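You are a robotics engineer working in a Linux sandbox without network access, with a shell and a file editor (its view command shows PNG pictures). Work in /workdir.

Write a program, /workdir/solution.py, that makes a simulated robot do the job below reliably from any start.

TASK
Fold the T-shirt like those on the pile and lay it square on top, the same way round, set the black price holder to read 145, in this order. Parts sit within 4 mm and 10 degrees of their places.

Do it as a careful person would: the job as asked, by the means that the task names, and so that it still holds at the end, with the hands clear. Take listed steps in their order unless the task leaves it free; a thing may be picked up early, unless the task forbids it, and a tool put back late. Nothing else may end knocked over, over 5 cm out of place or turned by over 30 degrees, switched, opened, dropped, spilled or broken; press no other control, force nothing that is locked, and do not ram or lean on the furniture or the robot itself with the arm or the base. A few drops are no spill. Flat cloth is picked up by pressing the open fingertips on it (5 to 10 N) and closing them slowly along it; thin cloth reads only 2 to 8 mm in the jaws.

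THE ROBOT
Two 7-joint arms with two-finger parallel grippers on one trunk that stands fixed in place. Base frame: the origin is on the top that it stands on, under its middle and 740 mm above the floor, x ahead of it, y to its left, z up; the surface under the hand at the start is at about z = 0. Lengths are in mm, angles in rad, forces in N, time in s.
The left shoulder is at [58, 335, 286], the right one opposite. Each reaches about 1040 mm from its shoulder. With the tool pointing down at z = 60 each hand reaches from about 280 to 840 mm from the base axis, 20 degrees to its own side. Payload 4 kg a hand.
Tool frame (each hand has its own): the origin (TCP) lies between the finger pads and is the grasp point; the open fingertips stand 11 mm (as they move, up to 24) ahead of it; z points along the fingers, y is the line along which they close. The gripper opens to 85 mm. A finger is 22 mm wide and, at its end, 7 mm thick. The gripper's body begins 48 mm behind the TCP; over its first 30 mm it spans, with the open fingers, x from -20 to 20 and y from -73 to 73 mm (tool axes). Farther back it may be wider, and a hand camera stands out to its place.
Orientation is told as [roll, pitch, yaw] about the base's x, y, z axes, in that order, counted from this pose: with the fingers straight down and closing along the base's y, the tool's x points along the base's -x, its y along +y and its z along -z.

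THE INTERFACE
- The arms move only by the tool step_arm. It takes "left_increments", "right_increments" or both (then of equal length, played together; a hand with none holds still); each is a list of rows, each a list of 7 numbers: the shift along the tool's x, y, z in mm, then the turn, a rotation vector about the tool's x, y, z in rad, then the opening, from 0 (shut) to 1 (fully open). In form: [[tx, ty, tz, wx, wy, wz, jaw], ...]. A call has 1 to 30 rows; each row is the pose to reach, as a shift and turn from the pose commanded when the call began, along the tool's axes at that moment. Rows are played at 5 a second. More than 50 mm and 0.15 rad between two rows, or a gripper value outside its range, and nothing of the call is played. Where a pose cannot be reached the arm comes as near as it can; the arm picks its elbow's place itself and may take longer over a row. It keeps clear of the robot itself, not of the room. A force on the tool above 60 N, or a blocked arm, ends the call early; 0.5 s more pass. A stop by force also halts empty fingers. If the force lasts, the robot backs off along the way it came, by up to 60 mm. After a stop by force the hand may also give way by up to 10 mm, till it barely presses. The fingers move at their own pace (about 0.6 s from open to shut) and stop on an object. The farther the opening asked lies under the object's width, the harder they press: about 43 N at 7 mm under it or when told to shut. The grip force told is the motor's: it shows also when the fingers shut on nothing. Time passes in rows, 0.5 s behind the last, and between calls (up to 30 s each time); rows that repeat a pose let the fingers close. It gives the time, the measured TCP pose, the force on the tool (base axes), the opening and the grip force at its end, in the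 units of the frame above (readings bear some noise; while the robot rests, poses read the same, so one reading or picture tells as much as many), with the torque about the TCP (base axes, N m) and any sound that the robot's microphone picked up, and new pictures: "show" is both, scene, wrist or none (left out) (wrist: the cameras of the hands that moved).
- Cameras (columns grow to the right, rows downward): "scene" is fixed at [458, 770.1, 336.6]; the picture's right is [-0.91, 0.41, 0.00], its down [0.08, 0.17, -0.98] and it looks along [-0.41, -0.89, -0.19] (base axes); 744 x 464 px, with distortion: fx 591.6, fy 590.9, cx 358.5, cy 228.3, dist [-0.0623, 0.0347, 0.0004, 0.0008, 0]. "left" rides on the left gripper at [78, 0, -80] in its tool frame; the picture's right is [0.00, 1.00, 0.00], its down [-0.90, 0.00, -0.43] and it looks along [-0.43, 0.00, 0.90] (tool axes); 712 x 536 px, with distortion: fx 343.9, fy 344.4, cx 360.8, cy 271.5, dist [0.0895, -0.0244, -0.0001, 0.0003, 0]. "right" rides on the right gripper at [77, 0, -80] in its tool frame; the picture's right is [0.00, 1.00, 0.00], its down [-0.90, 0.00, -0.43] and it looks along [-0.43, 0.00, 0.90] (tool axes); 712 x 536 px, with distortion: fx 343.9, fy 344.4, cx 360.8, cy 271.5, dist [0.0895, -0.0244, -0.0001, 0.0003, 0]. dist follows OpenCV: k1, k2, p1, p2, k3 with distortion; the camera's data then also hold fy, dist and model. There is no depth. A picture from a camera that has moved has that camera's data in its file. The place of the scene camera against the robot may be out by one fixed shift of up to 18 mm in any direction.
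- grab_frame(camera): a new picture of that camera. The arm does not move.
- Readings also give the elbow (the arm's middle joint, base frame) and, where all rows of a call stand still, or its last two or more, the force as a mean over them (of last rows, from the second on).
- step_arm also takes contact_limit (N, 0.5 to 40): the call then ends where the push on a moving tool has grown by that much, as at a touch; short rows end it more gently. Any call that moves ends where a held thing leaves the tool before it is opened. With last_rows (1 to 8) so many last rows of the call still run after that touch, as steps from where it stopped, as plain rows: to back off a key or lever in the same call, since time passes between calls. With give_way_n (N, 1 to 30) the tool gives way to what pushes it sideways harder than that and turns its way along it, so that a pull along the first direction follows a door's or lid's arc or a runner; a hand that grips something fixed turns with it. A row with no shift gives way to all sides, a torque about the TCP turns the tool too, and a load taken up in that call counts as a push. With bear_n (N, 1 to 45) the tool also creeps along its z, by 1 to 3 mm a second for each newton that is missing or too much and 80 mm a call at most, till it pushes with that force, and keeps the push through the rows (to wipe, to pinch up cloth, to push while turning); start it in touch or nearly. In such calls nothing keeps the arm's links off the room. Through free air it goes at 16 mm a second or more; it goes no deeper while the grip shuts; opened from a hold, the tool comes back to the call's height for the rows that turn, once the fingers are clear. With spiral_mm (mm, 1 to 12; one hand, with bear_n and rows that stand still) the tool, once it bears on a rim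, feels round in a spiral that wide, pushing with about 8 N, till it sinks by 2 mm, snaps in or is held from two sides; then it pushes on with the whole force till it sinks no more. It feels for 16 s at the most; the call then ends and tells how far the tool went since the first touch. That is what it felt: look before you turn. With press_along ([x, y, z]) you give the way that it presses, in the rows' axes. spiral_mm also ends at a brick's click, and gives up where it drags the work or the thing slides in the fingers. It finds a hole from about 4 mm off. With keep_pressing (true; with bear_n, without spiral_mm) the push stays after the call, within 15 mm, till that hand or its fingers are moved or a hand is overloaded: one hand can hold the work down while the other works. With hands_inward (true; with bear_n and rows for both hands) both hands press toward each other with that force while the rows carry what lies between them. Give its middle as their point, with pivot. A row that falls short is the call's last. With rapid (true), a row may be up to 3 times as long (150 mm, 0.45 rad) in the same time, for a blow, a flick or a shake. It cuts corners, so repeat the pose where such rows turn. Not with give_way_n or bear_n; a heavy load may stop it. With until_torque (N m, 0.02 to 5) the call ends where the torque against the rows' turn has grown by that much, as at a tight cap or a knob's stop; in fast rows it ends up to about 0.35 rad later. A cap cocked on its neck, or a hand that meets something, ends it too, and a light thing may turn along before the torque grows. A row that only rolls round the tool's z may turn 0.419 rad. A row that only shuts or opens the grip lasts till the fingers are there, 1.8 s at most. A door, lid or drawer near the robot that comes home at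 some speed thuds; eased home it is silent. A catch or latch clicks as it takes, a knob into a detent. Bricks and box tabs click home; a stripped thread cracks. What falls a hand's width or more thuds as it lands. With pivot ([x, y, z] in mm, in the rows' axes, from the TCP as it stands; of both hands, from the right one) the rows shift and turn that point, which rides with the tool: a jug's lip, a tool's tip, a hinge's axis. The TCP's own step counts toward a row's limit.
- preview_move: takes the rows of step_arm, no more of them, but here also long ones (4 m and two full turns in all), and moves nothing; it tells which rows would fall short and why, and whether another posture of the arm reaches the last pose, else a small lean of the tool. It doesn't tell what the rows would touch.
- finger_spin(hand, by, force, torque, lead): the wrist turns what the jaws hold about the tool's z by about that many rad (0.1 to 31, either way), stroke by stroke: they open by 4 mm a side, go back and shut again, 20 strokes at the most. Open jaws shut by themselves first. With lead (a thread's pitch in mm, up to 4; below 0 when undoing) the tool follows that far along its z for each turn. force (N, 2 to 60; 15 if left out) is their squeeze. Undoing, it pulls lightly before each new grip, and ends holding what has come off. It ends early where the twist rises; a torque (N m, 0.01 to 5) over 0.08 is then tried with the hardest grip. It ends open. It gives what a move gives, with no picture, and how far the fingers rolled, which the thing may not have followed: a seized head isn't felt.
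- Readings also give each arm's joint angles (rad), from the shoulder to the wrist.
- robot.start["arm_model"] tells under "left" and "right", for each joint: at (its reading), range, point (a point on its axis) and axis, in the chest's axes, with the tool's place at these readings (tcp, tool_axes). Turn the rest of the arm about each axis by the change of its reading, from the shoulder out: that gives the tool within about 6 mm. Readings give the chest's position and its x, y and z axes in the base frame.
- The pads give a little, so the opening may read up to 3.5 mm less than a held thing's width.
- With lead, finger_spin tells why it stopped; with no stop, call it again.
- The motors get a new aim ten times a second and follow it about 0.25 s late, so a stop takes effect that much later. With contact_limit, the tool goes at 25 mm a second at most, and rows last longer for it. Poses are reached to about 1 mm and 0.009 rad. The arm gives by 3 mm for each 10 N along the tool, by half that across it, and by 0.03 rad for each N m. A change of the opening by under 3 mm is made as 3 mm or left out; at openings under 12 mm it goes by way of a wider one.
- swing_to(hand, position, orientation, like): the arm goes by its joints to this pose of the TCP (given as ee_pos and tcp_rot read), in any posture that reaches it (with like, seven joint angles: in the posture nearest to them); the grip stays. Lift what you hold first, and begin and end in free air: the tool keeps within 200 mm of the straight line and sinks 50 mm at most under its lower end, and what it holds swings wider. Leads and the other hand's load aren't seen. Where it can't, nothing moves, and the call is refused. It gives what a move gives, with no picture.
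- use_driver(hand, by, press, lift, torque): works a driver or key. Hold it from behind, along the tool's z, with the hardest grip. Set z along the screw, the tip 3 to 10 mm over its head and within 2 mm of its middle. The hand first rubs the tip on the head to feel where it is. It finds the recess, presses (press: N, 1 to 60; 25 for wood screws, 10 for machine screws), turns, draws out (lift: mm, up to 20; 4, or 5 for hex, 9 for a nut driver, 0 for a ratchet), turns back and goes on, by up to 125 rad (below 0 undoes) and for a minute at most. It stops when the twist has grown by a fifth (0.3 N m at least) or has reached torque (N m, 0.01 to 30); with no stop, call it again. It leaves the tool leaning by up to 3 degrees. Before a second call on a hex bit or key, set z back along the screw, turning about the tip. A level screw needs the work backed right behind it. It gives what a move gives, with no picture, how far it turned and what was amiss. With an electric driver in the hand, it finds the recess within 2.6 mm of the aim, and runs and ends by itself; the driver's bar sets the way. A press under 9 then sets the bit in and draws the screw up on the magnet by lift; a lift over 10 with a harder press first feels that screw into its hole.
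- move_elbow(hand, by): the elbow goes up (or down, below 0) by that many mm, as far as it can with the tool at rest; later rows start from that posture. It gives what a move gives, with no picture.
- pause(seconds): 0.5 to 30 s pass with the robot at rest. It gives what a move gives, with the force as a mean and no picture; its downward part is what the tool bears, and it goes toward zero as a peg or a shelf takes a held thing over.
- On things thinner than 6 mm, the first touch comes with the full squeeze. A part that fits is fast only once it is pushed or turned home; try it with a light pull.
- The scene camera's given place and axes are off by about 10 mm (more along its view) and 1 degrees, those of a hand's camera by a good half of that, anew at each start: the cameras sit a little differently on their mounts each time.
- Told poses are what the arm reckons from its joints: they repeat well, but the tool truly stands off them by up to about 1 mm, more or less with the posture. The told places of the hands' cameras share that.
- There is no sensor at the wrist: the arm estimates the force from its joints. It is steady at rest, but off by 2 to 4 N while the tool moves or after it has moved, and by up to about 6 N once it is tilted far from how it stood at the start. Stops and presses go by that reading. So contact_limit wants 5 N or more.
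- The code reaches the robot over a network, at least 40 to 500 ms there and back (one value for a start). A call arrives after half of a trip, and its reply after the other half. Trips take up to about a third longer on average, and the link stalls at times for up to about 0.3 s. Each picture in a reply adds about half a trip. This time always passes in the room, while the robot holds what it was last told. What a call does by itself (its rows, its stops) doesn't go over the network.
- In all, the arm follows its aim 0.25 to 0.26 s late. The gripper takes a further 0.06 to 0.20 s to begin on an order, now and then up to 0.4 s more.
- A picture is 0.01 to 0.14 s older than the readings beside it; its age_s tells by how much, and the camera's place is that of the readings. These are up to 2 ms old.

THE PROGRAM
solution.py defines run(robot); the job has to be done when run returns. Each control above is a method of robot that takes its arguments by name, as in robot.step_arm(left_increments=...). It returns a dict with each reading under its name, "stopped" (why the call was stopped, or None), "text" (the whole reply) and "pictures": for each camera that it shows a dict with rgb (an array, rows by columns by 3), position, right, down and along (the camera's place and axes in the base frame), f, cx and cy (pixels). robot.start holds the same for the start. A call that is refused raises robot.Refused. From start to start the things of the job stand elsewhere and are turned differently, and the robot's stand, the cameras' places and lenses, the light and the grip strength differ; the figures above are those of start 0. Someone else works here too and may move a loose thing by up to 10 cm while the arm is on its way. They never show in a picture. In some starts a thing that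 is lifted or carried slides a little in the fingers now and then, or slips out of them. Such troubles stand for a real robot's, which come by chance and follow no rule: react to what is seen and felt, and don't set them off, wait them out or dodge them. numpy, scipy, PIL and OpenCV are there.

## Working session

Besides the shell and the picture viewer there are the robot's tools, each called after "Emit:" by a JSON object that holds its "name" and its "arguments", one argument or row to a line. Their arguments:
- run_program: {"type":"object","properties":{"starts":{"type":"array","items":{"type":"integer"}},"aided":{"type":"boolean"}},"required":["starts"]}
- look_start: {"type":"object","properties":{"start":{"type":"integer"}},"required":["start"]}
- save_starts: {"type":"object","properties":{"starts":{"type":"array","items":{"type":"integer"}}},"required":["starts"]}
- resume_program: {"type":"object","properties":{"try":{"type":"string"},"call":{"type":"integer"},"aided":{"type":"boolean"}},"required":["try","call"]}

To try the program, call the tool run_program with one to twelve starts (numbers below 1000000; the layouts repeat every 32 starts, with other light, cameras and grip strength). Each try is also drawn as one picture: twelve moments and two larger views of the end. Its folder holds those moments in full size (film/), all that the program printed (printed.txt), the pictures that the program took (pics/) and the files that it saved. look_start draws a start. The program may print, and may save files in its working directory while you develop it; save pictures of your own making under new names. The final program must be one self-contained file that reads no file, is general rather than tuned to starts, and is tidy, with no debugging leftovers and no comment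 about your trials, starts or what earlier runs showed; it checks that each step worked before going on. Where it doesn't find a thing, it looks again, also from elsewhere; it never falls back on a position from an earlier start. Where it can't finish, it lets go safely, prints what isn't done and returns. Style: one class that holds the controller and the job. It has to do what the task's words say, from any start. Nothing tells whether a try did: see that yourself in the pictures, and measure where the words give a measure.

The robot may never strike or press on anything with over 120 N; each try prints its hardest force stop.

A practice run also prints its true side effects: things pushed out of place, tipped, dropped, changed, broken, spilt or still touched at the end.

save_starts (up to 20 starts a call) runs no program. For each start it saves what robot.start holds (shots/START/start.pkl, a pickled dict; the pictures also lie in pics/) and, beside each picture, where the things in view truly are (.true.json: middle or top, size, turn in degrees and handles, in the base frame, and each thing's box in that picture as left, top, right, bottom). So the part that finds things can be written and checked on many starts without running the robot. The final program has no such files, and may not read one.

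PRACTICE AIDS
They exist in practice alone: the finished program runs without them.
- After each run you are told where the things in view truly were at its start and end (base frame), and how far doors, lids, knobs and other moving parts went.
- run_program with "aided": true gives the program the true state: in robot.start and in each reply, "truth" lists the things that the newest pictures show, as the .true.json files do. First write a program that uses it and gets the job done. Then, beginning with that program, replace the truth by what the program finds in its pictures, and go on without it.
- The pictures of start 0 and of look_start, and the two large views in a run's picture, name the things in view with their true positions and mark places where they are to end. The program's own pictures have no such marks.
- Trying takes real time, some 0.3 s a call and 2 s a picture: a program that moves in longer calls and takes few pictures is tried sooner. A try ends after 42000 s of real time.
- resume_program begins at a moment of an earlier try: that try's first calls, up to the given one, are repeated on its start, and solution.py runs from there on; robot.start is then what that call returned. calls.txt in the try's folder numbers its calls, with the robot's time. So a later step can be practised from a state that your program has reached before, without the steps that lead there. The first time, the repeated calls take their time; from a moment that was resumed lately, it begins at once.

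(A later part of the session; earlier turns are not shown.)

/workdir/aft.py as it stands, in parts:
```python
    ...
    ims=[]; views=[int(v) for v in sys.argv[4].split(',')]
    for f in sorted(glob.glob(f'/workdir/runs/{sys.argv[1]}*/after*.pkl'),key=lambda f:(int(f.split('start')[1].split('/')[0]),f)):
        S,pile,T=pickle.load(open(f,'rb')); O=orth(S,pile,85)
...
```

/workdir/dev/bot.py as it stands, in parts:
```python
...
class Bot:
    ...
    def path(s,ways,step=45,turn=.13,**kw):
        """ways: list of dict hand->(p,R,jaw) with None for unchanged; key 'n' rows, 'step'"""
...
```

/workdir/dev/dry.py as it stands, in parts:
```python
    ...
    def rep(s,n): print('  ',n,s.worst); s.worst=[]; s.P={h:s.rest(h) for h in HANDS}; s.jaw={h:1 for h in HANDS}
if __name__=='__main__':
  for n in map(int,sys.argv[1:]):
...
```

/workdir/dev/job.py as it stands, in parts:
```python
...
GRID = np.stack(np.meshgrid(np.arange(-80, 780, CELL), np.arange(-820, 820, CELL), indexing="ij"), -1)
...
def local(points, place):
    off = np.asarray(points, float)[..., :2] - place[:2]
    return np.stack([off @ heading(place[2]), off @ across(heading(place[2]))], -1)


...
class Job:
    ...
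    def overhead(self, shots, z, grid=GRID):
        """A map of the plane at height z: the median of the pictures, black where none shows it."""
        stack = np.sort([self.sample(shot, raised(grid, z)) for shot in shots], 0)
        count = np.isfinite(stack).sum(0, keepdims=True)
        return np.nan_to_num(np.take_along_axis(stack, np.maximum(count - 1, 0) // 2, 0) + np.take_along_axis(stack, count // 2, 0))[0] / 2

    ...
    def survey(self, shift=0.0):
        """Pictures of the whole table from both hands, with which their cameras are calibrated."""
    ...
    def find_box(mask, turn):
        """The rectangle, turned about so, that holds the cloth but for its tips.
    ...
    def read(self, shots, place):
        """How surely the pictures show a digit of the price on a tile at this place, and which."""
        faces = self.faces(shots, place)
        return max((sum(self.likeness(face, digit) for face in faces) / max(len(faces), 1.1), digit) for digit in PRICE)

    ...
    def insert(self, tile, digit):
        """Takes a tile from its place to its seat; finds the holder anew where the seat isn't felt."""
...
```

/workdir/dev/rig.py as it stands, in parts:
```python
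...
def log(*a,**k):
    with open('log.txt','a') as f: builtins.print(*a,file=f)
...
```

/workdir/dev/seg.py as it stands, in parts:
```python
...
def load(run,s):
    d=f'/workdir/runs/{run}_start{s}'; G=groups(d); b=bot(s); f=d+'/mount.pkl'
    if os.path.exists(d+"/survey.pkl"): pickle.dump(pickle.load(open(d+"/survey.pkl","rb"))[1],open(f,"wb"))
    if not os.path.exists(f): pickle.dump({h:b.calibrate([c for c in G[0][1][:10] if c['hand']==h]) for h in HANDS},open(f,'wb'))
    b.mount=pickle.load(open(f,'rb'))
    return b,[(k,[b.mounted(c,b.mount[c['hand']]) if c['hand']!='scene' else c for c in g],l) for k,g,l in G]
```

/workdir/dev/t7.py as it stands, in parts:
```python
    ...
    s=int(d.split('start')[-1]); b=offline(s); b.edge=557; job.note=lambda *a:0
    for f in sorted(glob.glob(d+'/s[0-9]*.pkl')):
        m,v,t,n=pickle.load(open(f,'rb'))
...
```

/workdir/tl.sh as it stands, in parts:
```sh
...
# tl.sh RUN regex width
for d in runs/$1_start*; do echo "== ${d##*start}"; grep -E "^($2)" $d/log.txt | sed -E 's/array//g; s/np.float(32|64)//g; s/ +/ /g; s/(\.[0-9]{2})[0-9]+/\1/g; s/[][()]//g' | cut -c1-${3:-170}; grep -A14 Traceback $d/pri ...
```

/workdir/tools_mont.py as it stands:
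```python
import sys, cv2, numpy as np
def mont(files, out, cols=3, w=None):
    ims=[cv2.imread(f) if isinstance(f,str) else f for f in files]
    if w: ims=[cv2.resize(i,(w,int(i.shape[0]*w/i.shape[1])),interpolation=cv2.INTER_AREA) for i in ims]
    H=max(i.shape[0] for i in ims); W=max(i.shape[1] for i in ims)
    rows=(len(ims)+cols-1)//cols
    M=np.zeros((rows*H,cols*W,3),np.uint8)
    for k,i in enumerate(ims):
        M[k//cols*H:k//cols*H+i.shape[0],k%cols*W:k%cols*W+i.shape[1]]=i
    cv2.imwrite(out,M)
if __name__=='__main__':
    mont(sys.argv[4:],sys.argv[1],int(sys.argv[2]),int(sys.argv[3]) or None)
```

View /workdir/view/a.jpg

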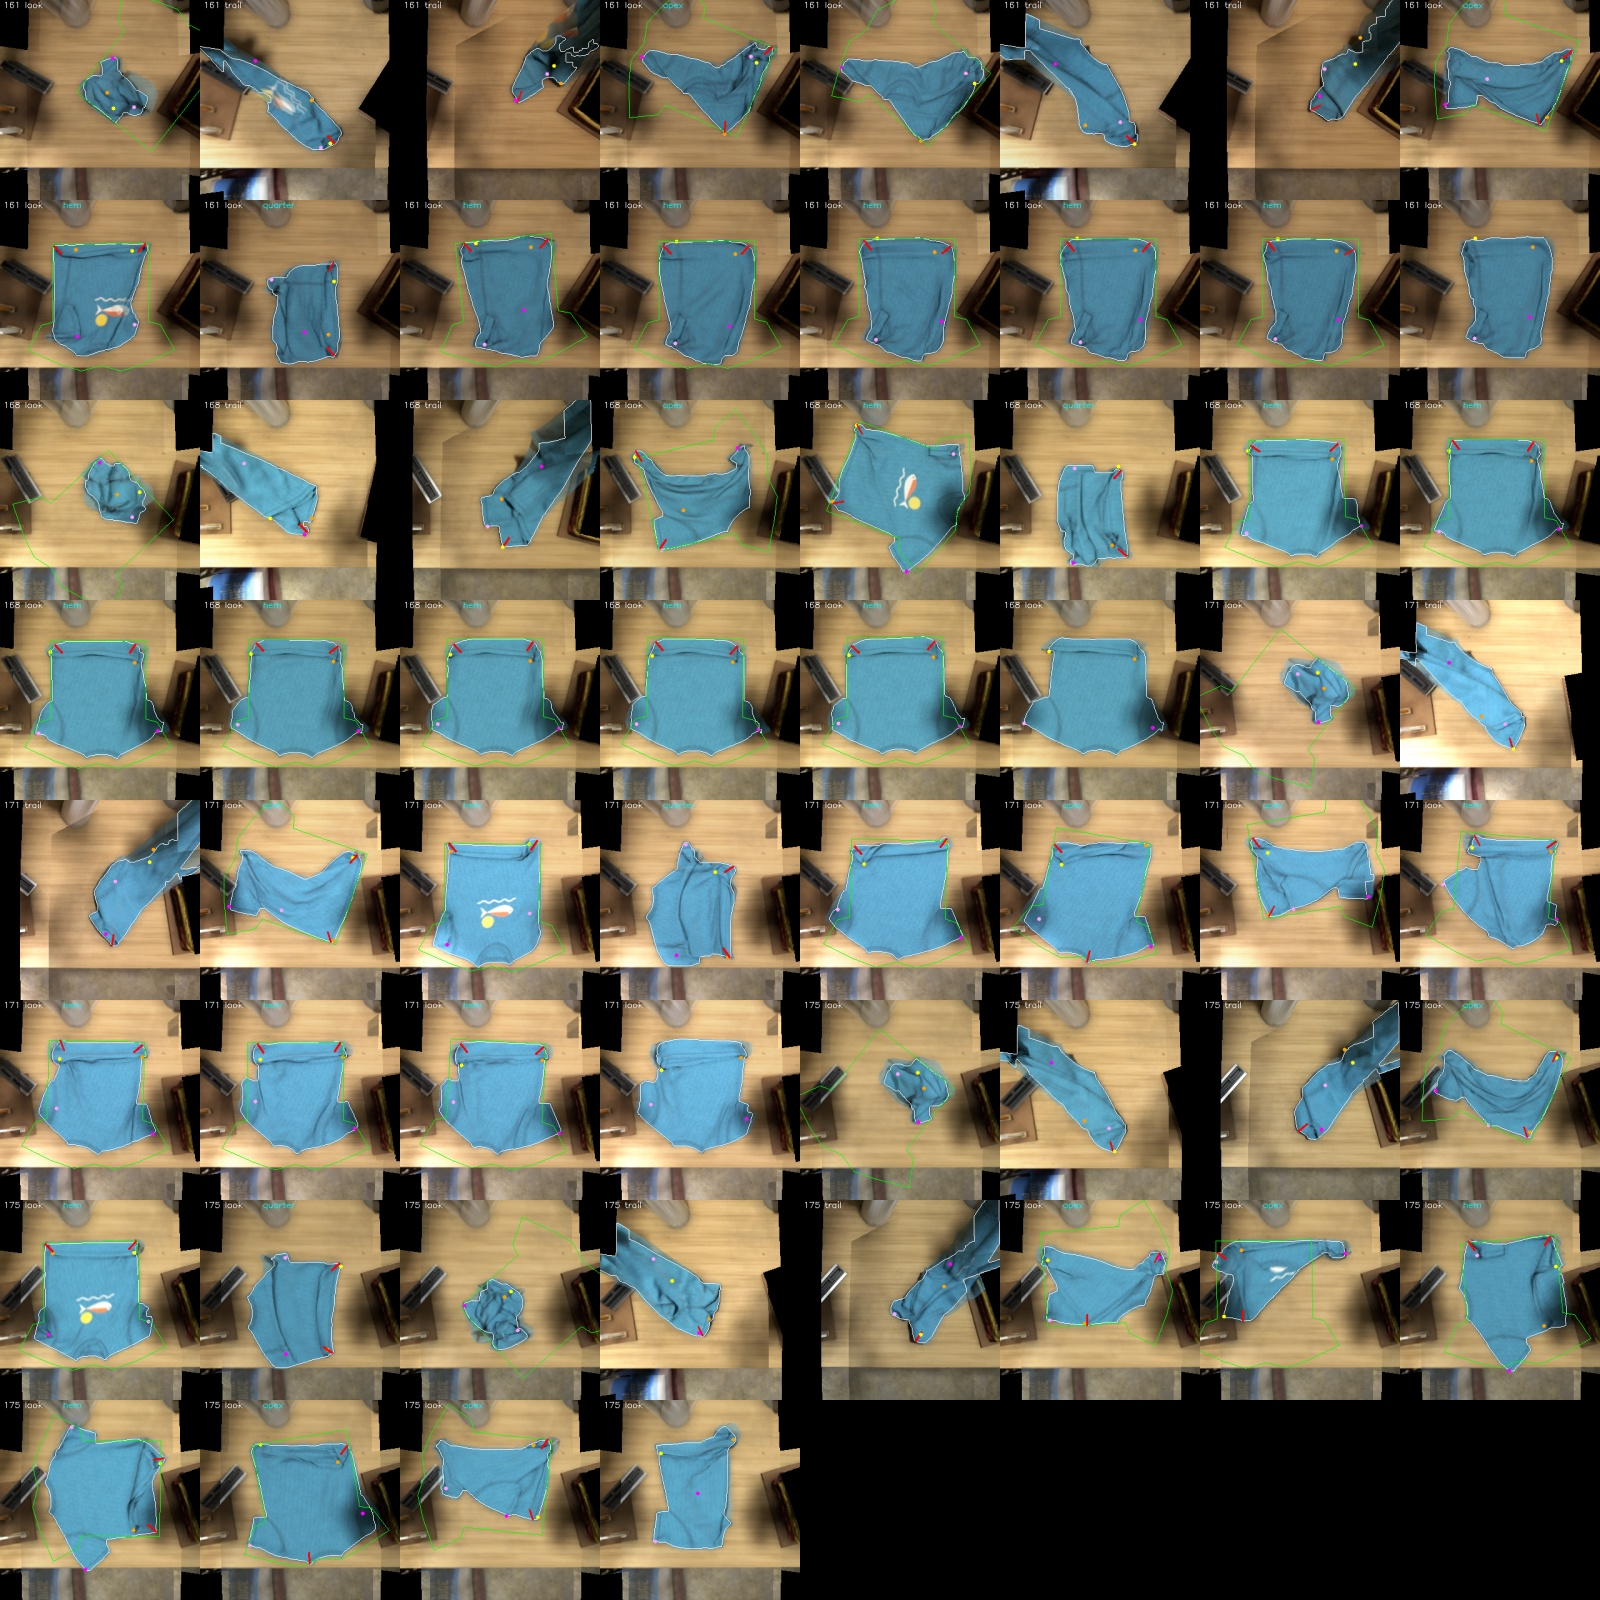

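```bash
cd /workdir && python3 - <<'E'
import cv2,glob,numpy as np
from tools_mont import mont
ims=[]
for s,n in((160,8),(181,8)): ims+=[cv2.imread(f) for f in sorted(glob.glob(f'runs/047_start{s}/s[0-9]*.png'))[-n:]]
for s in(166,170,172,174,176,177): ims+=[cv2.imread(f) for f in sorted(glob.glob(f'runs/047_start{s}/s[0-9]*.png'))[-6:-1]][0:3]+[cv2.imread(sorted(glob.glob(f'runs/047_start{s}/s[0-9]*.png'))[-2])]
mont(ims,'view/a.jpg',8,200)
E
for s in 160 181; do echo == $s; grep -nE "force|blocked" runs/047_start$s/log.txt | cut -c1-260; done; grep -E "^pick|^carry|^DO" runs/047_start160/log.txt | tail -14 | cut -c1-130
```

```text
== 160
56:[51] step t=133.4 T=1439 l[398,125,358][-2.04,0.01,0.01]F[0,-5,0]g3.2 r[400,-340,350][0.01,0.0,0.0]F[-2,2,-2]g3.2 stopped in row 11 (left hand): the force on the tool changed by as much as was asked; the commanded pose now lies on the row's line, as far alo
74:[64] step t=167.9 T=1740 l[402,41,453][-0.8,0.02,-0.0]F[0,-5,0]g3.2 r[398,-254,452][0.78,0.0,-0.0]F[-1,2,-1]g2.8 stopped in row 3 (left hand): the force on the tool changed by as much as was asked; the commanded pose now lies on the row's line, as far along
76:[65] step t=172.9 T=1806 l[671,35,32][-0.8,0.0,0.0]F[0,-1,1]g3.2 r[670,-251,29][0.77,-0.0,-0.0]F[-2,0,0]g2.8 stopped in row 21 (right hand): the force on the tool passed its limit at 60 N (the readings are from after the stop); the commanded pose is now the
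92:[76] step t=218.0 T=2209 l[370,-120,15][0.02,-0.01,-0.38]F[-1,-2,0]g3.6 r[648,-156,52][-0.04,-0.03,-0.34]F[-3,-1,0]g2.4 stopped in row 10 (right hand): the arm was blocked (hand on something outside); the commanded pose is now the measured one stops so far:
101:[83] step t=232.3 T=2266 l[382,73,8][0.02,-0.0,-0.0]F[0,-1,1]g30.0 r[667,59,70][-0.02,0.11,0.05]F[-2,-4,0]g29.6 stopped in row 3 (right hand): the arm was blocked (hand on something outside); the commanded pose is now the measured one stops so far: 3, the 
105:[87] step t=239.5 T=2381 r[668,47,61][-0.01,0.12,0.03]F[-3,0,-1]g30.0 stopped in row 3 (right hand): the arm was blocked (hand on something outside); the commanded pose is now the measured one stops so far: 4, the hardest at 60 N | stopped in row 3 (right 
109:[91] step t=247.1 T=2492 r[668,47,62][0.01,0.13,0.02]F[-3,-1,0]g30.0 stopped in row 3 (right hand): the arm was blocked (hand on something outside); the commanded pose is now the measured one stops so far: 5, the hardest at 60 N | stopped in row 3 (right h
113:[95] step t=256.0 T=2586 l[384,71,95][0.02,0.0,-0.0]F[1,-1,0]g34.0 r[658,49,84][0.02,0.04,0.02]F[-1,0,-4]g34.0 stopped in row 3 (right hand): the arm was blocked (hand on something outside); the commanded pose is now the measured one stops so far: 6, the h
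120:[100] step t=266.8 T=2603 l[384,71,9][0.02,-0.01,0.0]F[0,-1,1]g30.0 r[666,62,89][-0.01,0.11,0.04]F[-3,-4,4]g30.0 stopped in row 3 (right hand): the force on the tool passed its limit at 60 N (the readings are from after the stop); the commanded pose is now
124:[104] step t=274.6 T=2774 r[669,47,65][-0.01,0.13,0.03]F[-2,-1,-1]g30.0 stopped in row 3 (right hand): the arm was blocked (hand on something outside); the commanded pose is now the measured one stops so far: 8, the hardest at 60 N | stopped in row 3 (righ
128:[108] step t=282.2 T=3016 r[670,45,56][0.02,0.14,0.02]F[-2,0,0]g30.0 stopped in row 2 (right hand): the arm was blocked (hand on something outside); the commanded pose is now the measured one stops so far: 9, the hardest at 60 N | stopped in row 2 (right h
139:[117] step t=301.0 T=3252 l[384,69,8][0.02,0.0,0.0]F[-2,-1,1]g30.0 r[662,56,45][-0.01,0.09,0.03]F[-2,-1,-3]g30.4 stopped in row 3 (right hand): the arm was blocked (hand on something outside); the commanded pose is now the measured one stops so far: 10, th
143:[121] step t=309.4 T=3442 r[666,47,64][-0.01,0.11,0.02]F[-4,-1,-2]g30.0 stopped in row 3 (right hand): the arm was blocked (hand on something outside); the commanded pose is now the measured one stops so far: 11, the hardest at 60 N | stopped in row 3 (rig
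147:[125] step t=316.3 T=3610 r[672,44,59][0.02,0.15,0.01]F[-3,-1,0]g30.0 stopped in row 3 (right hand): the arm was blocked (hand on something outside); the commanded pose is now the measured one stops so far: 12, the hardest at 60 N | stopped in row 3 (right
151:[129] step t=324.5 T=3774 l[386,67,96][0.02,0.0,-0.0]F[-1,-1,-1]g34.0 r[658,46,85][0.02,0.04,0.02]F[-2,-1,-1]g34.0 stopped in row 3 (right hand): the arm was blocked (hand on something outside); the commanded pose is now the measured one stops so far: 13, 
158:[134] step t=335.2 T=3795 l[374,62,19][0.02,-0.0,-0.0]F[-2,-2,0]g29.6 r[663,53,99][-0.01,0.08,0.03]F[-1,-1,6]g30.0 stopped in row 3 (right hand): the force on the tool passed its limit at 60 N (the readings are from after the stop); the commanded pose is n
163:[139] step t=349.6 T=4114 r[673,49,60][-0.01,0.15,0.02]F[0,-1,4]g30.0 stopped in row 8 (right hand): the arm was blocked (hand on something outside); the commanded pose is now the measured one stops so far: 15, the hardest at 60 N | stopped in row 8 (right
166:[142] step t=354.8 T=4217 r[670,45,57][0.02,0.15,0.01]F[-1,0,-1]g30.0 stopped in row 3 (right hand): the arm was blocked (hand on something outside); the commanded pose is now the measured one stops so far: 16, the hardest at 60 N | stopped in row 3 (right
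170:[146] step t=363.8 T=4337 l[376,59,93][0.02,0.0,-0.0]F[0,-1,0]g34.4 r[660,49,79][0.02,0.05,0.02]F[0,0,0]g34.0 stopped in row 3 (right hand): the arm was blocked (hand on something outside); the commanded pose is now the measured one stops so far: 17, the h
== 181
53:[48] step t=123.0 T=1360 l[400,-37,354][1.12,-0.0,0.01]F[-2,0,0]g4.8 r[399,-324,353][0.23,0.0,0.0]F[-2,-1,1]g2.8 stopped in row 4 (right hand): the force on the tool changed by as much as was asked; the commanded pose now lies on the row's line, as far alon
69:[60] step t=161.1 T=1786 l[402,-39,458][-0.02,0.08,-0.06]F[-2,-2,-1]g2.3 r[400,-323,462][0.66,-0.0,-0.0]F[-2,2,-1]g3.2 stopped in row 3 (left hand): the force on the tool changed by as much as was asked; the commanded pose now lies on the row's line, as far
86:[73] step t=205.4 T=2231 l[235,-180,450][-0.71,0.22,-0.01]F[4,1,-1]g3.2 r[561,-175,455][0.96,0.04,-0.03]F[-6,-1,1]g2.8 stopped in row 5 (left hand): the force on the tool changed by as much as was asked; the commanded pose now lies on the row's line, as far
101:[85] step t=242.8 T=2560 l[401,77,450][0.82,-0.01,-0.04]F[-2,-3,-1]g3.2 r[404,-437,455][2.5,0.01,0.0]F[-1,2,2]g2.8 stopped in row 11 (left hand): the force on the tool changed by as much as was asked; the commanded pose now lies on the row's line, as far a
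105:[88] step t=251.1 T=2662 l[683,-36,80][0.86,0.02,-0.07]F[-29,5,23]g34.5 r[692,-353,88][2.4,-0.01,-0.0]F[-4,-1,1]g34.0 stopped in row 3 (left hand): the arm was blocked (hand on something outside); the commanded pose is now the measured one stops so far: 1 
120:[100] step t=296.4 T=3304 l[402,-98,459][2.11,-0.58,0.24]F[-2,-3,-3]g3.9 r[398,-266,462][1.12,0.02,0.0]F[-2,4,0]g2.8 stopped in row 2 (left hand): the force on the tool changed by as much as was asked; the commanded pose now lies on the row's line, as far 
136:[112] step t=333.7 T=3876 l[401,-53,451][-0.89,0.09,0.0]F[0,-2,-1]g2.8 r[398,-311,453][-2.21,-0.01,-0.0]F[0,1,1]g6.0 stopped in row 3 (left hand): the force on the tool changed by as much as was asked; the commanded pose now lies on the row's line, as far 
155:[125] step t=379.7 T=4234 l[394,-198,16][-0.25,0.06,-0.39]F[-1,0,-2]g3.2 r[644,-274,49][-0.18,0.01,-0.4]F[-4,-1,1]g2.8 stopped in row 11 (right hand): the arm was blocked (hand on something outside); the commanded pose is now the measured one stops so far:
164:[132] step t=401.3 T=4281 l[411,-10,98][-2.94,-0.01,-0.0]F[0,0,0]g29.7 r[654,-103,147][-0.29,0.01,0.04]F[-3,-4,3]g29.2 stopped in row 10 (right hand): the arm was blocked (hand on something outside); the commanded pose is now the measured one stops so far:
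165:[133] swin t=403.1 T=4283 r[648,-93,149][-0.19,-0.01,-0.0]F[-1,0,0]g29.2 stopped (right hand): the arm was blocked; the commanded pose is now the measured one stops so far: 4 | stopped (right hand): the arm was blocked; the commanded pose is now the measur
167:[135] step t=407.9 T=4287 l[406,-7,40][-3.22,0.01,0.0]F[-1,-1,-1]g29.2 r[654,-80,120][-0.16,0.04,-0.0]F[-3,-1,-4]g29.2 stopped in row 5 (right hand): the force on the tool passed its limit at 68 N (the readings are from after the stop); the commanded pose 
170:[138] step t=418.9 T=4397 r[640,-86,77][-0.13,-0.09,-0.04]F[-1,-2,4]g29.9 stopped in row 2 (right hand): the arm was blocked (hand on something outside); the commanded pose is now the measured one stops so far: 6, the hardest at 68 N | stopped in row 2 (ri
171:[139] step t=420.5 T=4413 r[640,-90,68][-0.09,-0.07,-0.05]F[-1,-1,-1]g29.9 stopped in row 3 (right hand): the arm was blocked (hand on something outside); the commanded pose is now the measured one stops so far: 7, the hardest at 68 N | stopped in row 3 (r
174:[142] step t=426.6 T=4469 r[639,-84,58][-0.14,-0.1,-0.05]F[-3,1,4]g29.9 stopped in row 2 (right hand): the arm was blocked (hand on something outside); the commanded pose is now the measured one stops so far: 8, the hardest at 68 N | stopped in row 2 (righ
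175:[143] step t=428.2 T=4484 r[643,-91,52][-0.06,-0.06,-0.05]F[-3,-2,6]g29.9 stopped in row 3 (right hand): the arm was blocked (hand on something outside); the commanded pose is now the measured one stops so far: 9, the hardest at 68 N | stopped in row 3 (ri
187:[153] step t=456.6 T=4566 l[409,-11,90][-0.03,-0.01,0.0]F[-1,0,-1]g29.7 r[649,-83,144][-0.17,-0.0,-0.0]F[0,-1,3]g30.4 stopped in row 15 (right hand): the arm was blocked (hand on something outside); the commanded pose is now the measured one stops so far: 
188:[154] swin t=458.3 T=4567 r[647,-85,140][-0.15,-0.02,-0.01]F[-3,-1,-2]g30.4 stopped (right hand): the arm was blocked (hand on something outside); the commanded pose is now the measured one stops so far: 11, the hardest at 68 N | stopped (right hand): the 
190:[156] step t=461.6 T=4570 l[407,-11,41][-0.07,-0.0,0.0]F[-1,0,0]g29.7 r[657,-74,127][-0.13,0.06,0.01]F[1,-1,3]g30.4 stopped in row 4 (right hand): the force on the tool passed its limit at 68 N (the readings are from after the stop); the commanded pose is 
193:[159] step t=472.9 T=4645 r[638,-81,63][-0.11,-0.1,-0.05]F[-4,0,-1]g29.9 stopped in row 2 (right hand): the arm was blocked (hand on something outside); the commanded pose is now the measured one stops so far: 13, the hardest at 68 N | stopped in row 2 (ri
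194:[160] step t=474.4 T=4659 r[644,-82,61][-0.08,-0.05,-0.04]F[-4,1,4]g29.9 stopped in row 3 (right hand): the arm was blocked (hand on something outside); the commanded pose is now the measured one stops so far: 14, the hardest at 68 N | stopped in row 3 (ri
197:[163] step t=480.6 T=4715 r[638,-81,39][-0.1,-0.09,-0.06]F[-4,0,-2]g30.4 stopped in row 2 (right hand): the arm was blocked (hand on something outside); the commanded pose is now the measured one stops so far: 15, the hardest at 68 N | stopped in row 2 (ri
198:[164] step t=482.2 T=4731 r[645,-85,38][-0.04,-0.04,-0.04]F[-2,-1,3]g30.4 stopped in row 3 (right hand): the arm was blocked (hand on something outside); the commanded pose is now the measured one stops so far: 16, the hardest at 68 N | stopped in row 3 (r
208:[172] step t=500.4 T=4798 l[411,-16,87][-0.03,0.0,-0.0]F[0,0,-1]g29.7 r[651,-80,145][-0.16,0.01,-0.0]F[-2,-1,6]g29.7 stopped in row 15 (right hand): the arm was blocked; the commanded pose is now the measured one stops so far: 17, the hardest at 68 N | sto
209:[173] swin t=502.1 T=4799 r[648,-82,138][-0.14,-0.01,-0.01]F[-1,-1,0]g29.7 stopped (right hand): the arm was blocked (hand on something outside); the commanded pose is now the measured one stops so far: 18, the hardest at 68 N | stopped (right hand): the a
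211:[175] step t=505.6 T=4802 l[408,-15,40][-0.06,-0.0,0.0]F[-1,2,-1]g29.7 r[654,-78,123][-0.12,0.04,0.0]F[-4,-2,-4]g29.7 stopped in row 4 (right hand): the force on the tool passed its limit at 67 N (the readings are from after the stop); the commanded pose i
214:[178] step t=521.6 T=4909 l[408,-13,76][-0.07,-0.0,0.0]F[-1,0,-1]g29.9 r[640,-82,58][-0.11,-0.09,-0.05]F[-2,-1,4]g29.9 stopped in row 2 (right hand): the arm was blocked (hand on something outside); the commanded pose is now the measured one stops so far: 
215:[179] step t=523.2 T=4912 l[407,-24,23][-0.07,-0.0,0.01]F[0,0,0]g29.9 r[638,-86,52][-0.07,-0.09,-0.05]F[-3,0,-1]g29.9 stopped in row 3 (right hand): the arm was blocked (hand on something outside); the commanded pose is now the measured one stops so far: 2
218:[182] step t=534.3 T=5006 r[642,-80,24][-0.11,-0.08,-0.05]F[-1,0,5]g29.2 stopped in row 3 (right hand): the arm was blocked (hand on something outside); the commanded pose is now the measured one stops so far: 22, the hardest at 68 N | stopped in row 3 (ri
219:[183] step t=535.9 T=5023 r[641,-90,17][-0.03,-0.08,-0.07]F[-3,-2,2]g29.2 stopped in row 3 (right hand): the arm was blocked (hand on something outside); the commanded pose is now the measured one stops so far: 23, the hardest at 68 N | stopped in row 3 (r
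222:[186] step t=548.6 T=5164 l[403,-119,22][-0.07,0.0,0.37]F[2,0,0]g3.7 r[659,-108,17][0.06,0.08,0.32]F[-4,-1,2]g2.8 stopped in row 8 (right hand): the arm was blocked (hand on something outside); the commanded pose is now the measured one stops so far: 24, t
232:[194] step t=570.8 T=5208 l[391,480,326][-0.0,-0.0,-0.01]F[-2,0,0]g85.1 r[647,-100,165][-0.21,-0.01,-0.01]F[-2,-1,10]g29.9 stopped in row 14 (right hand): the arm was blocked (hand on something outside); the commanded pose is now the measured one stops so 
233:[195] swin t=572.4 T=5209 r[645,-102,163][-0.17,-0.03,-0.03]F[1,-2,10]g29.9 stopped (right hand): the arm was blocked (hand on something outside); the commanded pose is now the measured one stops so far: 26, the hardest at 68 N | stopped (right hand): the 
234:[196] step t=574.1 T=5210 r[642,-93,132][-0.13,-0.05,-0.05]F[-5,-1,0]g29.9 stopped in row 5 (right hand): the force on the tool passed its limit at 71 N (the readings are from after the stop); the commanded pose is now the measured one stops so far: 27, th
237:[199] step t=580.6 T=5215 r[639,-94,113][-0.12,-0.09,-0.05]F[-2,-1,4]g29.9 stopped in row 2 (right hand): the arm was blocked (hand on something outside); the commanded pose is now the measured one stops so far: 28, the hardest at 71 N | stopped in row 2 (
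238:[200] step t=582.2 T=5216 r[647,-93,91][-0.1,-0.04,-0.06]F[-4,1,-11]g29.9 stopped in row 4 (right hand): the arm was blocked (hand on something outside); the commanded pose is now the measured one stops so far: 29, the hardest at 71 N | stopped in row 4 (r
241:[203] step t=588.2 T=5220 r[639,-94,91][-0.12,-0.1,-0.05]F[-1,1,8]g29.9 stopped in row 2 (right hand): the arm was blocked (hand on something outside); the commanded pose is now the measured one stops so far: 30, the hardest at 71 N | stopped in row 2 (rig
242:[204] step t=589.8 T=5221 r[645,-99,94][-0.05,-0.04,-0.06]F[2,1,10]g29.9 stopped in row 4 (right hand): the arm was blocked (hand on something outside); the commanded pose is now the measured one stops so far: 31, the hardest at 71 N | stopped in row 4 (ri
261:[219] step t=627.1 T=5470 l[594,-91,74][1.57,-0.16,0.19]F[0,0,-1]g2.3 r[571,-238,79][-1.61,0.01,-0.4]F[-2,2,3]g5.5 stopped in row 7 (right hand): the arm was blocked (forearm on something outside); the commanded pose is now the measured one the right forea
263:[221] step t=631.4 T=5487 l[617,-90,82][1.58,-0.2,0.15]F[-1,1,0]g34.5 r[583,-239,88][-1.61,-0.01,-0.36]F[-4,0,2]g33.6 stopped in row 3 (right hand): the arm was blocked (forearm on something outside); the commanded pose is now the measured one the right fo
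283:[237] step t=677.4 T=5522 l[511,-35,22][-0.43,-0.0,-0.85]F[-2,1,-2]g51.3 stopped in row 6 (left hand): the force on the tool changed by as much as was asked; the commanded pose now lies on the row's line, as far along as the tool got hardest press of base,
284:[238] step t=679.4 T=5524 r[478,-303,22][-0.13,0.01,0.85]F[-1,0,2]g49.9 stopped in row 6 (right hand): the force on the tool changed by as much as was asked; the commanded pose now lies on the row's line, as far along as the tool got hardest press of base,
294:[246] step t=692.5 T=5624 l[482,-83,61][-0.42,0.01,-0.85]F[-2,-3,-3]g3.2 r[484,-261,60][-0.13,-0.0,0.86]F[-2,3,0]g5.5 stopped in row 2 (right hand): the force on the tool changed by as much as was asked; the commanded pose now lies on the row's line, as fa
pick cost 3.0 worst 0.2 l [-1.27,0.0,0.0] [-1.27,0.0,0.0] [-1.27,0.0,0.0] [-1.27,0.1,0.04] [-1.27,0.7,0.32] [-1.27,0.34,0.15] [-1.
pick cost 0.0 worst 0.0 r [0.77,0.0,0.0] [0.77,0.0,0.0] [0.77,0.0,0.0]
DO hem
pick cost 0.0 worst 0.0 l [-0.73,0.0,0.0] [-0.73,0.0,0.0] [-0.73,0.0,0.0] [-0.76,0.0,0.0] [-0.78,0.0,0.0] [-0.8,0.02,0.0] ; r [0.8
DO grips
pick cost 0.3 worst 0.1 r [0.02,0.07,0.03] [0.02,0.03,0.0] [0.02,0.06,0.03] [0.02,0.04,0.0] [0.02,0.0,-0.3] [0.02,-0.0,-0.4] ; l [
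DO grips
pick cost 0.2 worst 0.0 r [0.02,0.03,0.02] [0.02,0.0,0.0] [0.02,0.0,0.01] [0.02,0.0,0.03] [0.02,0.0,0.28] [0.02,0.0,0.38] ; l [0.0
DO grips
pick cost 0.2 worst 0.0 r [0.02,0.03,0.02] [0.02,0.0,0.0] [0.02,0.0,0.01] [0.02,0.0,0.03] [0.02,0.0,0.28] [0.02,0.0,0.38] ; l [0.0
DO grips
pick cost 0.2 worst 0.0 r [0.02,0.03,0.02] [0.02,0.0,0.0] [0.02,0.0,0.01] [0.02,0.0,0.03] [0.02,0.0,0.28] [0.02,0.0,0.38] ; l [0.0
DO grips
pick cost 0.2 worst 0.0 r [0.02,0.03,0.02] [0.02,0.0,0.0] [0.02,0.0,0.01] [0.02,0.0,0.03] [0.02,0.0,0.28] [0.02,0.0,0.38] ; l [0.0
```

View /workdir/view/a.jpg

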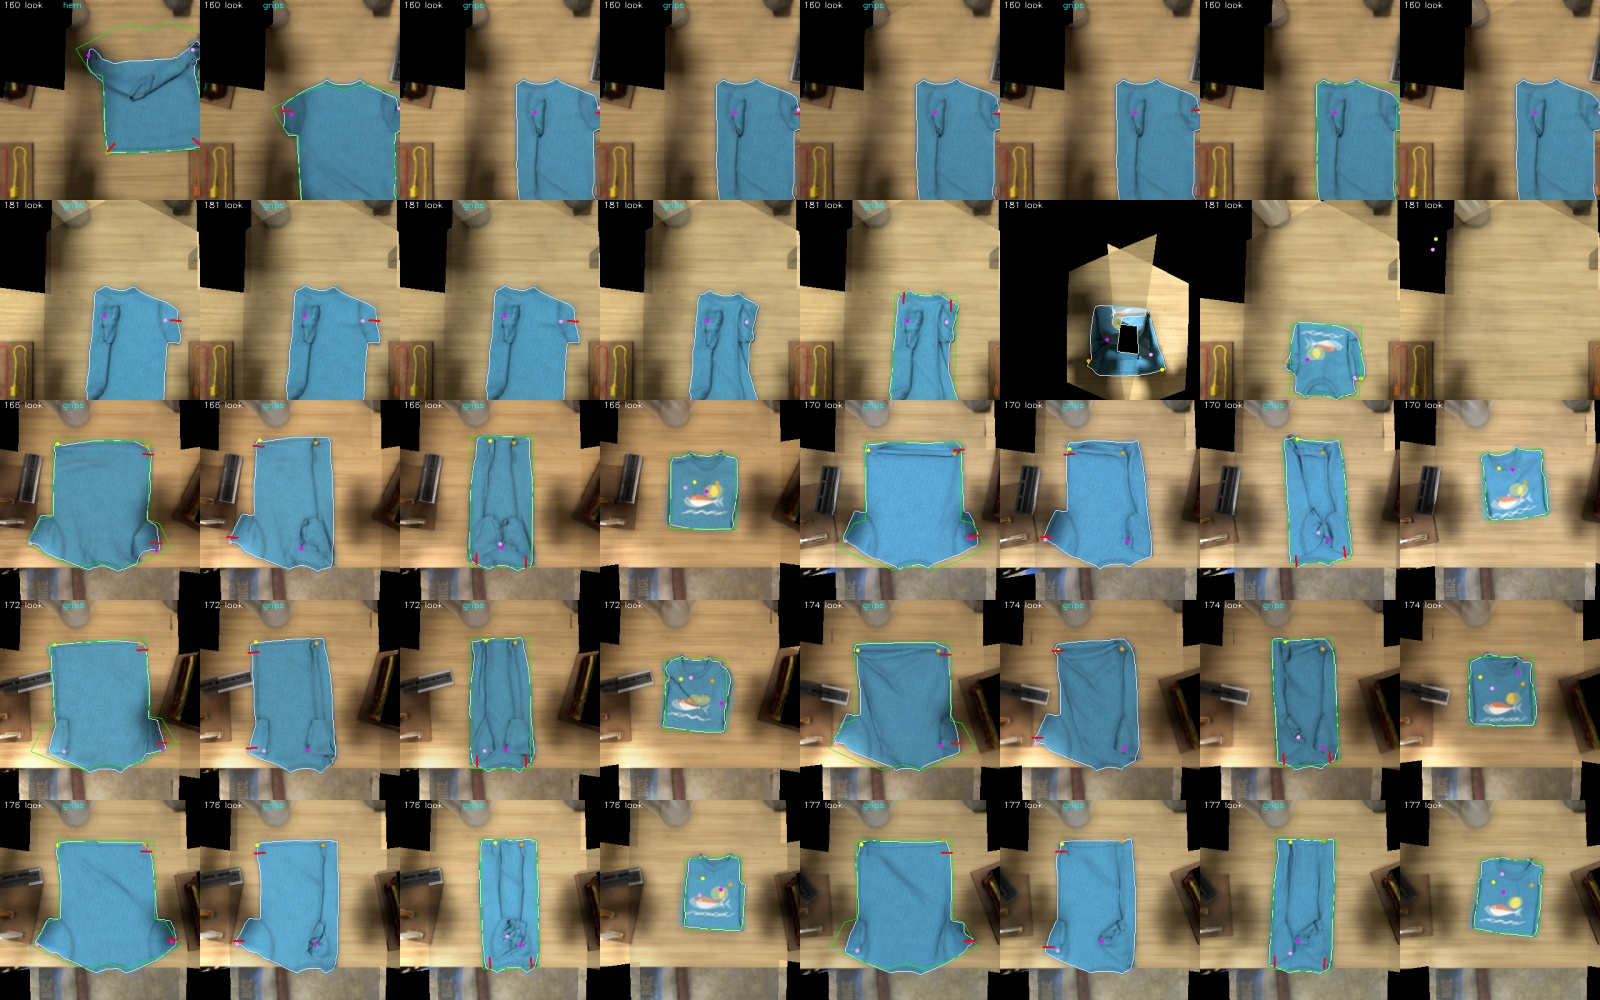

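```bash
cd /workdir && python3 - <<'E'
import cv2,glob,numpy as np,pickle
from tools_mont import mont
S,_=pickle.load(open('runs/047_start160/survey.pkl','rb'))
ims=[cv2.imread(sorted(glob.glob('runs/047_start160/film/*'))[7]),S[2]['rgb'][...,::-1],S[3]['rgb'][...,::-1]]
import sys; sys.path.insert(0,'dev'); from job import *
b=Job.__new__(Job); ims.append(b.overhead(S,0.)[...,::-1].astype(np.uint8))
mont(ims,'view/a.jpg',2,700)
E
grep -h MAP runs/047_start{160,181}/log.txt; grep -E "^\[(219|221)\]" runs/047_start181/log.txt | cut -c200-600
```

```text
MAP (array([ 216.55, -549.83,   -0.21]), np.float32(0.87237805), np.float64(746.0), np.float64(-107.5518496058217))
MAP (array([ 128.1 , -541.94,   -0.21]), np.float32(0.8864777), np.float64(744.0), np.float64(-180.3472202061257))
he commanded pose is now the measured one the right forearm leant on something, up to 92 N | hardest press of base, trunk or arm so far: 78 N | stops so far: 32, the hardest at 71 N | stopped in row 7 (right hand): the arm was blocked (forearm on something outside); the commanded pose is now the measured one
; the commanded pose is now the measured one the right forearm leant on something, up to 87 N | hardest press of base, trunk or arm so far: 78 N | stops so far: 33, the hardest at 71 N | stopped in row 3 (right hand): the arm was blocked (forearm on something outside); the commanded pose is now the measured one
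```

View /workdir/view/a.jpg

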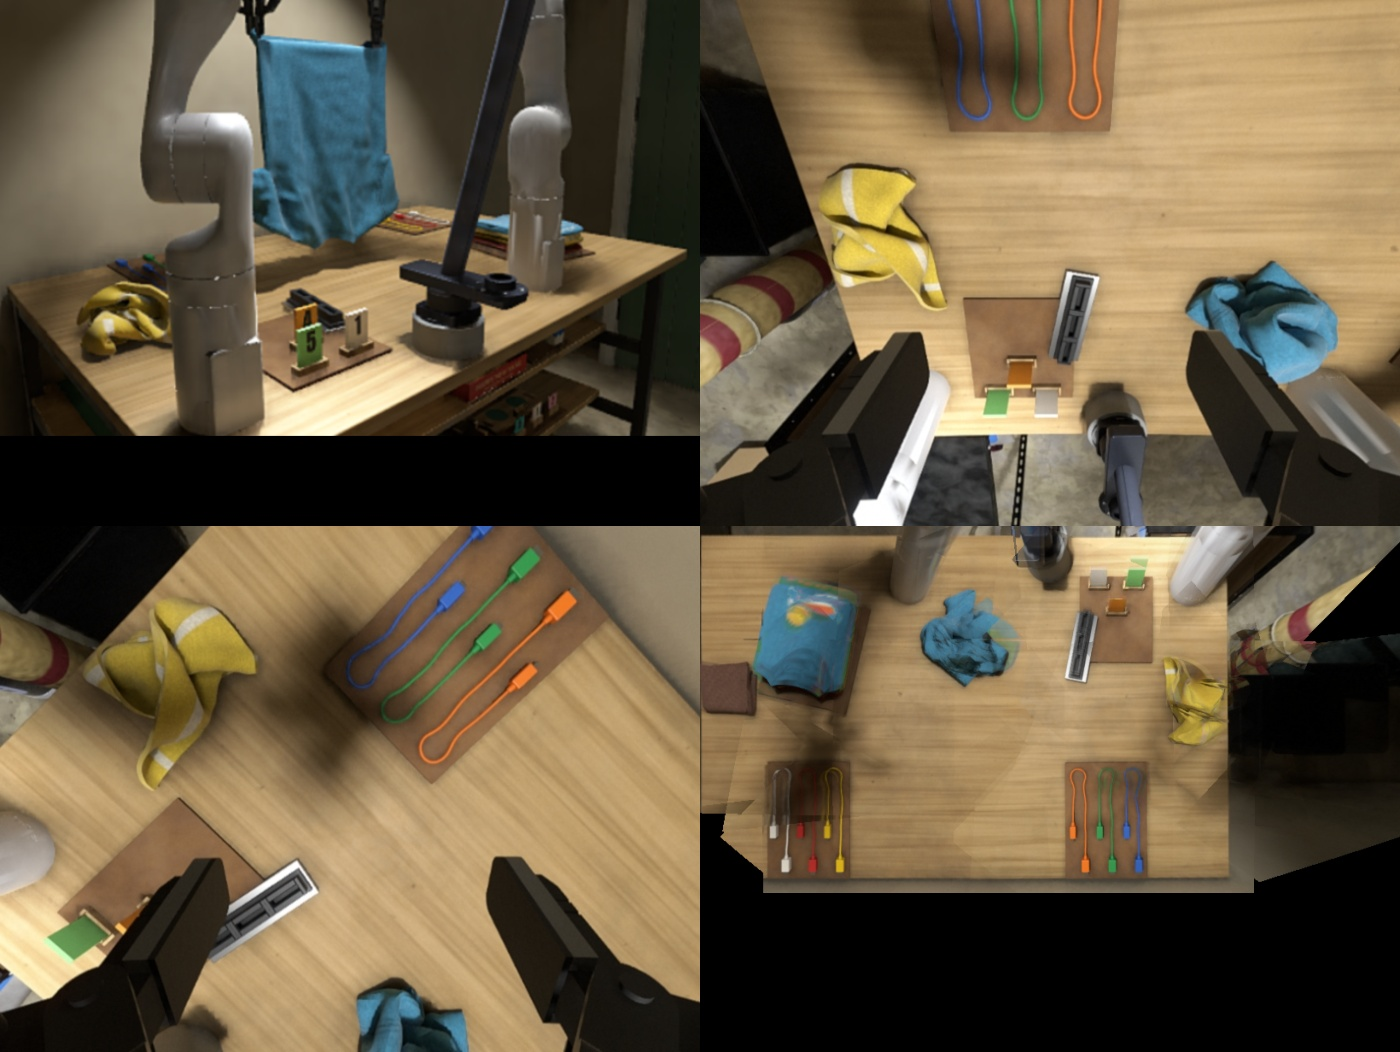

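```bash
cd /workdir && cat > dev/strips.py <<'E'
import sys,re,glob
from rig import *
def nums(l): return [float(x) for x in re.findall(r'-?\d+\.?\d*(?:e-?\d+)?',re.sub(r'float(32|64)','',l))]
def cycles(d):
    """(flat place, snap idx flat, strip snap, packet snap)"""
    F=sorted(glob.glob(d+'/s[0-9]*.pkl')); L=open(d+'/log.txt').read().split('\n'); out=[]; 
    S=[pickle.load(open(f,'rb')) for f in F]
    for i,l in enumerate(L):
        if l.startswith('FLAT'): pl=np.array(nums(l)[:3])
        if l.startswith('STRIP'):
            v=nums(l); st=np.array(v[:3])
            k=min(range(len(S)),key=lambda k:abs(Job.find_box(S[k][0],pl[2])[0]-st).max() if abs(S[k][0].sum()*4-4*v[3]*v[4]*v[5])<6000 else 1e9)
            out.append((pl,k,S))
    return out
if __name__=='__main__':
  for d in sorted(glob.glob(f'/workdir/runs/{sys.argv[1]}*')):
    for pl,k,S in cycles(d):
        def sides(m,xs=(40,130,220,300,360)):
            p=local(GRID[m],pl); return ' '.join('%4.0f/%3.0f'%(q.min(),q.max()) if len(q:=p[abs(p[:,0]-x)<8,1]) else '-' for x in xs)
        nk=lambda s:local(np.array(s[2][0]['neck']),pl).round() if s[2] else None
        print(d[-3:],'flat ',sides(S[k-2][0]),nk(S[k-2])); print('    strip',sides(S[k][0]),nk(S[k]))
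E
cd dev; python3 strips.py 046; python3 strips.py 047_start1[67][0-9] | grep -v "^$"
```

```text
rt9 flat  -153/150 -152/155 -155/154 -183/236 -190/171 [408.   0.]
    strip  -88/ 91  -85/ 90  -76/ 90  -74/ 90  -71/ 89 [404.   5.]
rt9 flat  -145/149 -149/153 -159/157 -191/196 -181/184 [408.  -3.]
    strip  -81/ 85  -88/ 89  -97/ 90 -100/ 90  -99/ 88 [403.  -4.]
160 flat  -149/ 95 -148/100 -149/ 97 -180/ 98 -159/ 97 [407.  22.]
    strip -151/ 95 -148/ 98 -149/ 97 -182/ 98 -157/ 97 [406.  22.]
166 flat  -156/156 -154/157 -149/153 -211/193 -178/140 [404.  12.]
    strip  -87/ 86  -96/101  -95/107  -92/111  -88/113 [401.  12.]
170 flat  -151/160 -154/155 -198/154 -237/190 -177/187 [408. -13.]
    strip  -88/ 92  -88/ 99  -88/100  -91/104  -92/106 [401. -15.]
172 flat  -153/153 -151/155 -153/150 -170/185 -163/190 [408.   2.]
    strip  -79/ 86  -95/ 94 -105/ 92 -106/ 93 -107/ 94 [405.  -2.]
174 flat  -160/144 -146/150 -140/152 -212/172 -180/178 [421.   6.]
    strip -100/ 94  -98/102  -94/104  -88/108  -84/108 [415.  14.]
176 flat  -158/144 -149/152 -154/157 -236/214 -153/183 [401.   9.]
    strip  -82/ 98  -87/100  -85/ 97  -84/ 95  -81/ 91 [398.  11.]
177 flat  -152/148 -148/152 -148/150 -178/220 -172/176 [409.   8.]
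    strip  -84/ 94  -96/ 96 -100/ 92 -108/ 92 -112/ 88 [406.   2.]
```

```bash
cd /workdir && grep -h "out of reach" runs/047_start{168,166,161,175}/log.txt | cut -c1-330 | sed -E 's/hardest.*//' | head -8; echo; awk '/DO quarter/{f=1} f{print; n++} n>16{exit}' runs/047_start175/log.txt | cut -c1-190; echo; grep -B6 -A3 -E 'left the|slipp|lost' runs/047_start161/log.txt | cut -c1-200
```

```text
[29] step t=68.6 T=647 l[425,-167,399][1.57,-0.12,-0.0]F[-1,2,-1]g85.1 r[220,-429,201][-1.07,0.0,-0.0]F[0,0,0]g3.1  left hand out of reach, approached as far as the arm can: row 2 (row 2: joint 6 at its end (1 is at the shoulder); short by 31.0 mm and 0.0 rad)
[69] step t=186.3 T=2102 l[117,-373,85][-0.49,-0.35,-0.31]F[0,2,-1]g33.9 r[348,-447,80][-2.46,0.16,0.05]F[-1,-1,1]g33.6  left hand out of reach, approached as far as the arm can: row 21 (row 21: the arm would meet the robot's body; short by 9.0 mm and 0.035 rad)
[71] step t=189.3 T=2105 l[117,-373,85][-0.49,-0.35,-0.31]F[1,1,-1]g33.9 r[349,-447,63][-2.45,0.24,0.03]F[2,0,0]g33.6  left hand out of reach, approached as far as the arm can: row 1 (row 1: the arm would meet the robot's body; short by 19.0 mm and 0.017 rad)
[78] step t=212.0 T=2343 l[122,-377,11][-0.52,-0.31,-0.27]F[0,1,4]g2.8 r[345,-437,16][-2.43,0.3,-0.03]F[1,1,0]g3.6  left hand out of reach, approached as far as the arm can: row 1 (row 1: the arm would meet the robot's body; short by 8.0 mm and 0.017 rad)
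[79] step t=213.1 T=2367 l[122,-377,11][-0.52,-0.31,-0.27]F[1,1,4]g2.8 r[356,-441,17][-2.43,0.29,-0.03]F[0,0,0]g3.6  left hand out of reach, approached as far as the arm can: row 1 (row 1: the arm would meet the robot's body; short by 11.0 mm and 0.0 rad)
[29] step t=70.7 T=548 l[437,-157,400][1.57,-0.13,-0.0]F[1,0,0]g85.1 r[220,-410,200][-1.41,-0.0,0.01]F[0,1,-2]g2.6  left hand out of reach, approached as far as the arm can: row 3 (row 3: joint 6 at its end (1 is at the shoulder); short by 32.0 mm and 0.0 rad)
[28] step t=57.9 T=460 l[451,-145,400][1.57,-0.12,0.0]F[-1,0,1]g85.2 r[220,-390,200][1.05,-0.0,-0.0]F[2,0,0]g3.2  left hand out of reach, approached as far as the arm can: row 3 (row 3: joint 6 at its end (1 is at the shoulder); short by 42.0 mm and 0.0 rad)
[78] step t=190.2 T=2160 l[450,-144,399][1.57,-0.12,-0.0]F[-1,0,0]g84.8 r[221,-390,201][-0.48,0.0,-0.0]F[1,0,2]g3.5  left hand out of reach, approached as far as the arm can: row 3 (row 3: joint 6 at its end (1 is at the shoulder); short by 16.0 mm and 0.0 rad)

DO quarter
pick cost 0.3 worst 0.1 l [-0.57,0.0,-0.0] [-0.57,0.0,-0.0] [-0.57,0.0,-0.0] [-0.01,0.0,-0.01] [0.55,0.03,-0.16] [1.1,-0.07,-0.16] ; r [0.72,-0.0,-0.0] [0.72,-0.06,-0.0] [0.72,-0.0,-0.0] [1.
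[83] step t=254.1 T=2497 l[500,-163,79][-0.57,-0.0,-0.0]F[0,-1,0]g33.5 r[234,-136,79][0.72,0.0,0.0]F[2,1,-1]g34.3  
[84] step t=255.7 T=2504 l[500,-162,9][-0.56,0.0,0.0]F[-1,0,-1]g33.5 r[234,-136,8][0.72,-0.07,0.0]F[2,1,2]g34.3  
[85] step t=258.2 T=2534 l[502,-163,4][-0.56,0.01,-0.01]F[-2,1,8]g33.5 r[234,-135,2][0.72,-0.07,-0.0]F[1,0,9]g34.3  
[86] step t=265.8 T=2640 l[501,-166,5][-0.56,0.01,-0.0]F[-2,-1,8]g5.9 r[234,-136,3][0.72,-0.06,-0.0]F[5,-1,8]g2.4  
[87] step t=271.2 T=2781 l[402,-120,452][1.12,-0.07,-0.15]F[0,0,-1]g5.1 r[403,-367,454][2.4,0.0,0.0]F[2,1,1]g2.4  
[88] step t=273.6 T=2844 l[402,-94,451][1.12,-0.07,-0.15]F[0,0,-1]g0.0 r[403,-391,454][2.4,0.0,0.0]F[3,0,0]g2.4 stopped in row 3 (left hand): the force on the tool changed by as much as was 
[89] step t=275.0 T=2873 l[402,-95,451][1.12,-0.07,-0.15]F[0,0,-1]g34.0  
[90] step t=276.6 T=2901 l[402,-95,540][1.12,-0.15,-0.32]F[-1,-1,-1]g34.0  
[91] step t=280.7 T=2976 l[390,480,329][0.0,0.0,-0.01]F[1,-1,-1]g34.0 r[402,-391,455][2.4,0.0,0.0]F[2,0,-1]g2.4  
[92] step t=284.3 T=3060 r[330,-244,109][2.4,-0.0,-0.0]F[2,2,2]g2.4  
[93] step t=285.6 T=3091 r[330,-244,110][2.4,0.0,-0.0]F[2,2,2]g34.3  
[94] step t=287.2 T=3120 r[330,-244,200][2.4,-0.0,-0.0]F[1,-1,0]g34.3  
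[95] step t=294.8 T=3126 l[374,-44,392][1.39,-0.1,0.0]F[-1,1,0]g80.5 r[368,-358,376][-1.1,-0.11,-0.01]F[2,1,0]g80.5  
[96] step t=296.7 T=3127 l[371,-114,400][1.57,-0.12,-0.0]F[0,0,-1]g85.3 r[371,-374,400][-1.57,-0.12,0.0]F[2,-1,0]g85.3  
[97] grab t=None T=3129  left

pick cost 0.1 worst 0.0 l [-2.4,-0.0,0.0] [-2.4,-0.0,0.0] [-2.4,-0.0,0.0] [-2.75,-0.0,0.0] [-3.1,-0.01,0.0] [-3.45,-0.12,0.08] ; r [1.49,0.0,0.0] [1.49,0.0,0.0] [1.49,0.0,0.0] [1.14,0.0,0.0] [0.79,0.0
[55] step t=129.5 T=1524 l[205,-39,117][-1.94,-0.01,-0.0]F[0,0,1]g41.2 r[420,-192,117][1.12,-0.01,0.0]F[0,0,2]g40.0  
[56] step t=130.9 T=1526 l[182,-31,81][-2.4,0.0,0.0]F[1,-2,1]g34.5 r[425,-170,81][1.49,0.0,-0.0]F[2,0,2]g34.0  
[57] step t=132.2 T=1537 l[182,-30,8][-2.4,-0.0,0.0]F[0,0,2]g34.5 r[426,-171,8][1.49,0.0,-0.0]F[1,0,1]g34.0  
[58] step t=134.4 T=1574 l[182,-32,6][-2.41,0.0,0.01]F[2,1,8]g34.8 r[427,-171,1][1.49,0.0,-0.0]F[0,-1,8]g34.5  
[59] step t=141.4 T=1693 l[183,-32,7][-2.4,0.01,0.01]F[1,-1,8]g7.2 r[426,-170,2][1.49,0.01,-0.0]F[0,0,8]g2.8  
[60] step t=142.6 T=1713 l[201,-38,108][-2.47,0.0,-0.01]F[0,0,-1]g0.0 r[418,-179,106][1.43,-0.0,0.01]F[1,0,1]g2.8 stopped in row 4 (left hand): the held thing left the tool; the commanded pose is now 
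[61] step t=143.8 T=1727 l[201,-37,108][-2.47,0.0,-0.01]F[0,0,-2]g34.0  
[62] step t=145.0 T=1742 l[201,-37,198][-2.47,0.0,0.0]F[0,0,0]g34.0  
[63] step t=146.2 T=1756 r[418,-179,106][1.43,-0.0,0.01]F[1,0,1]g34.0  
```

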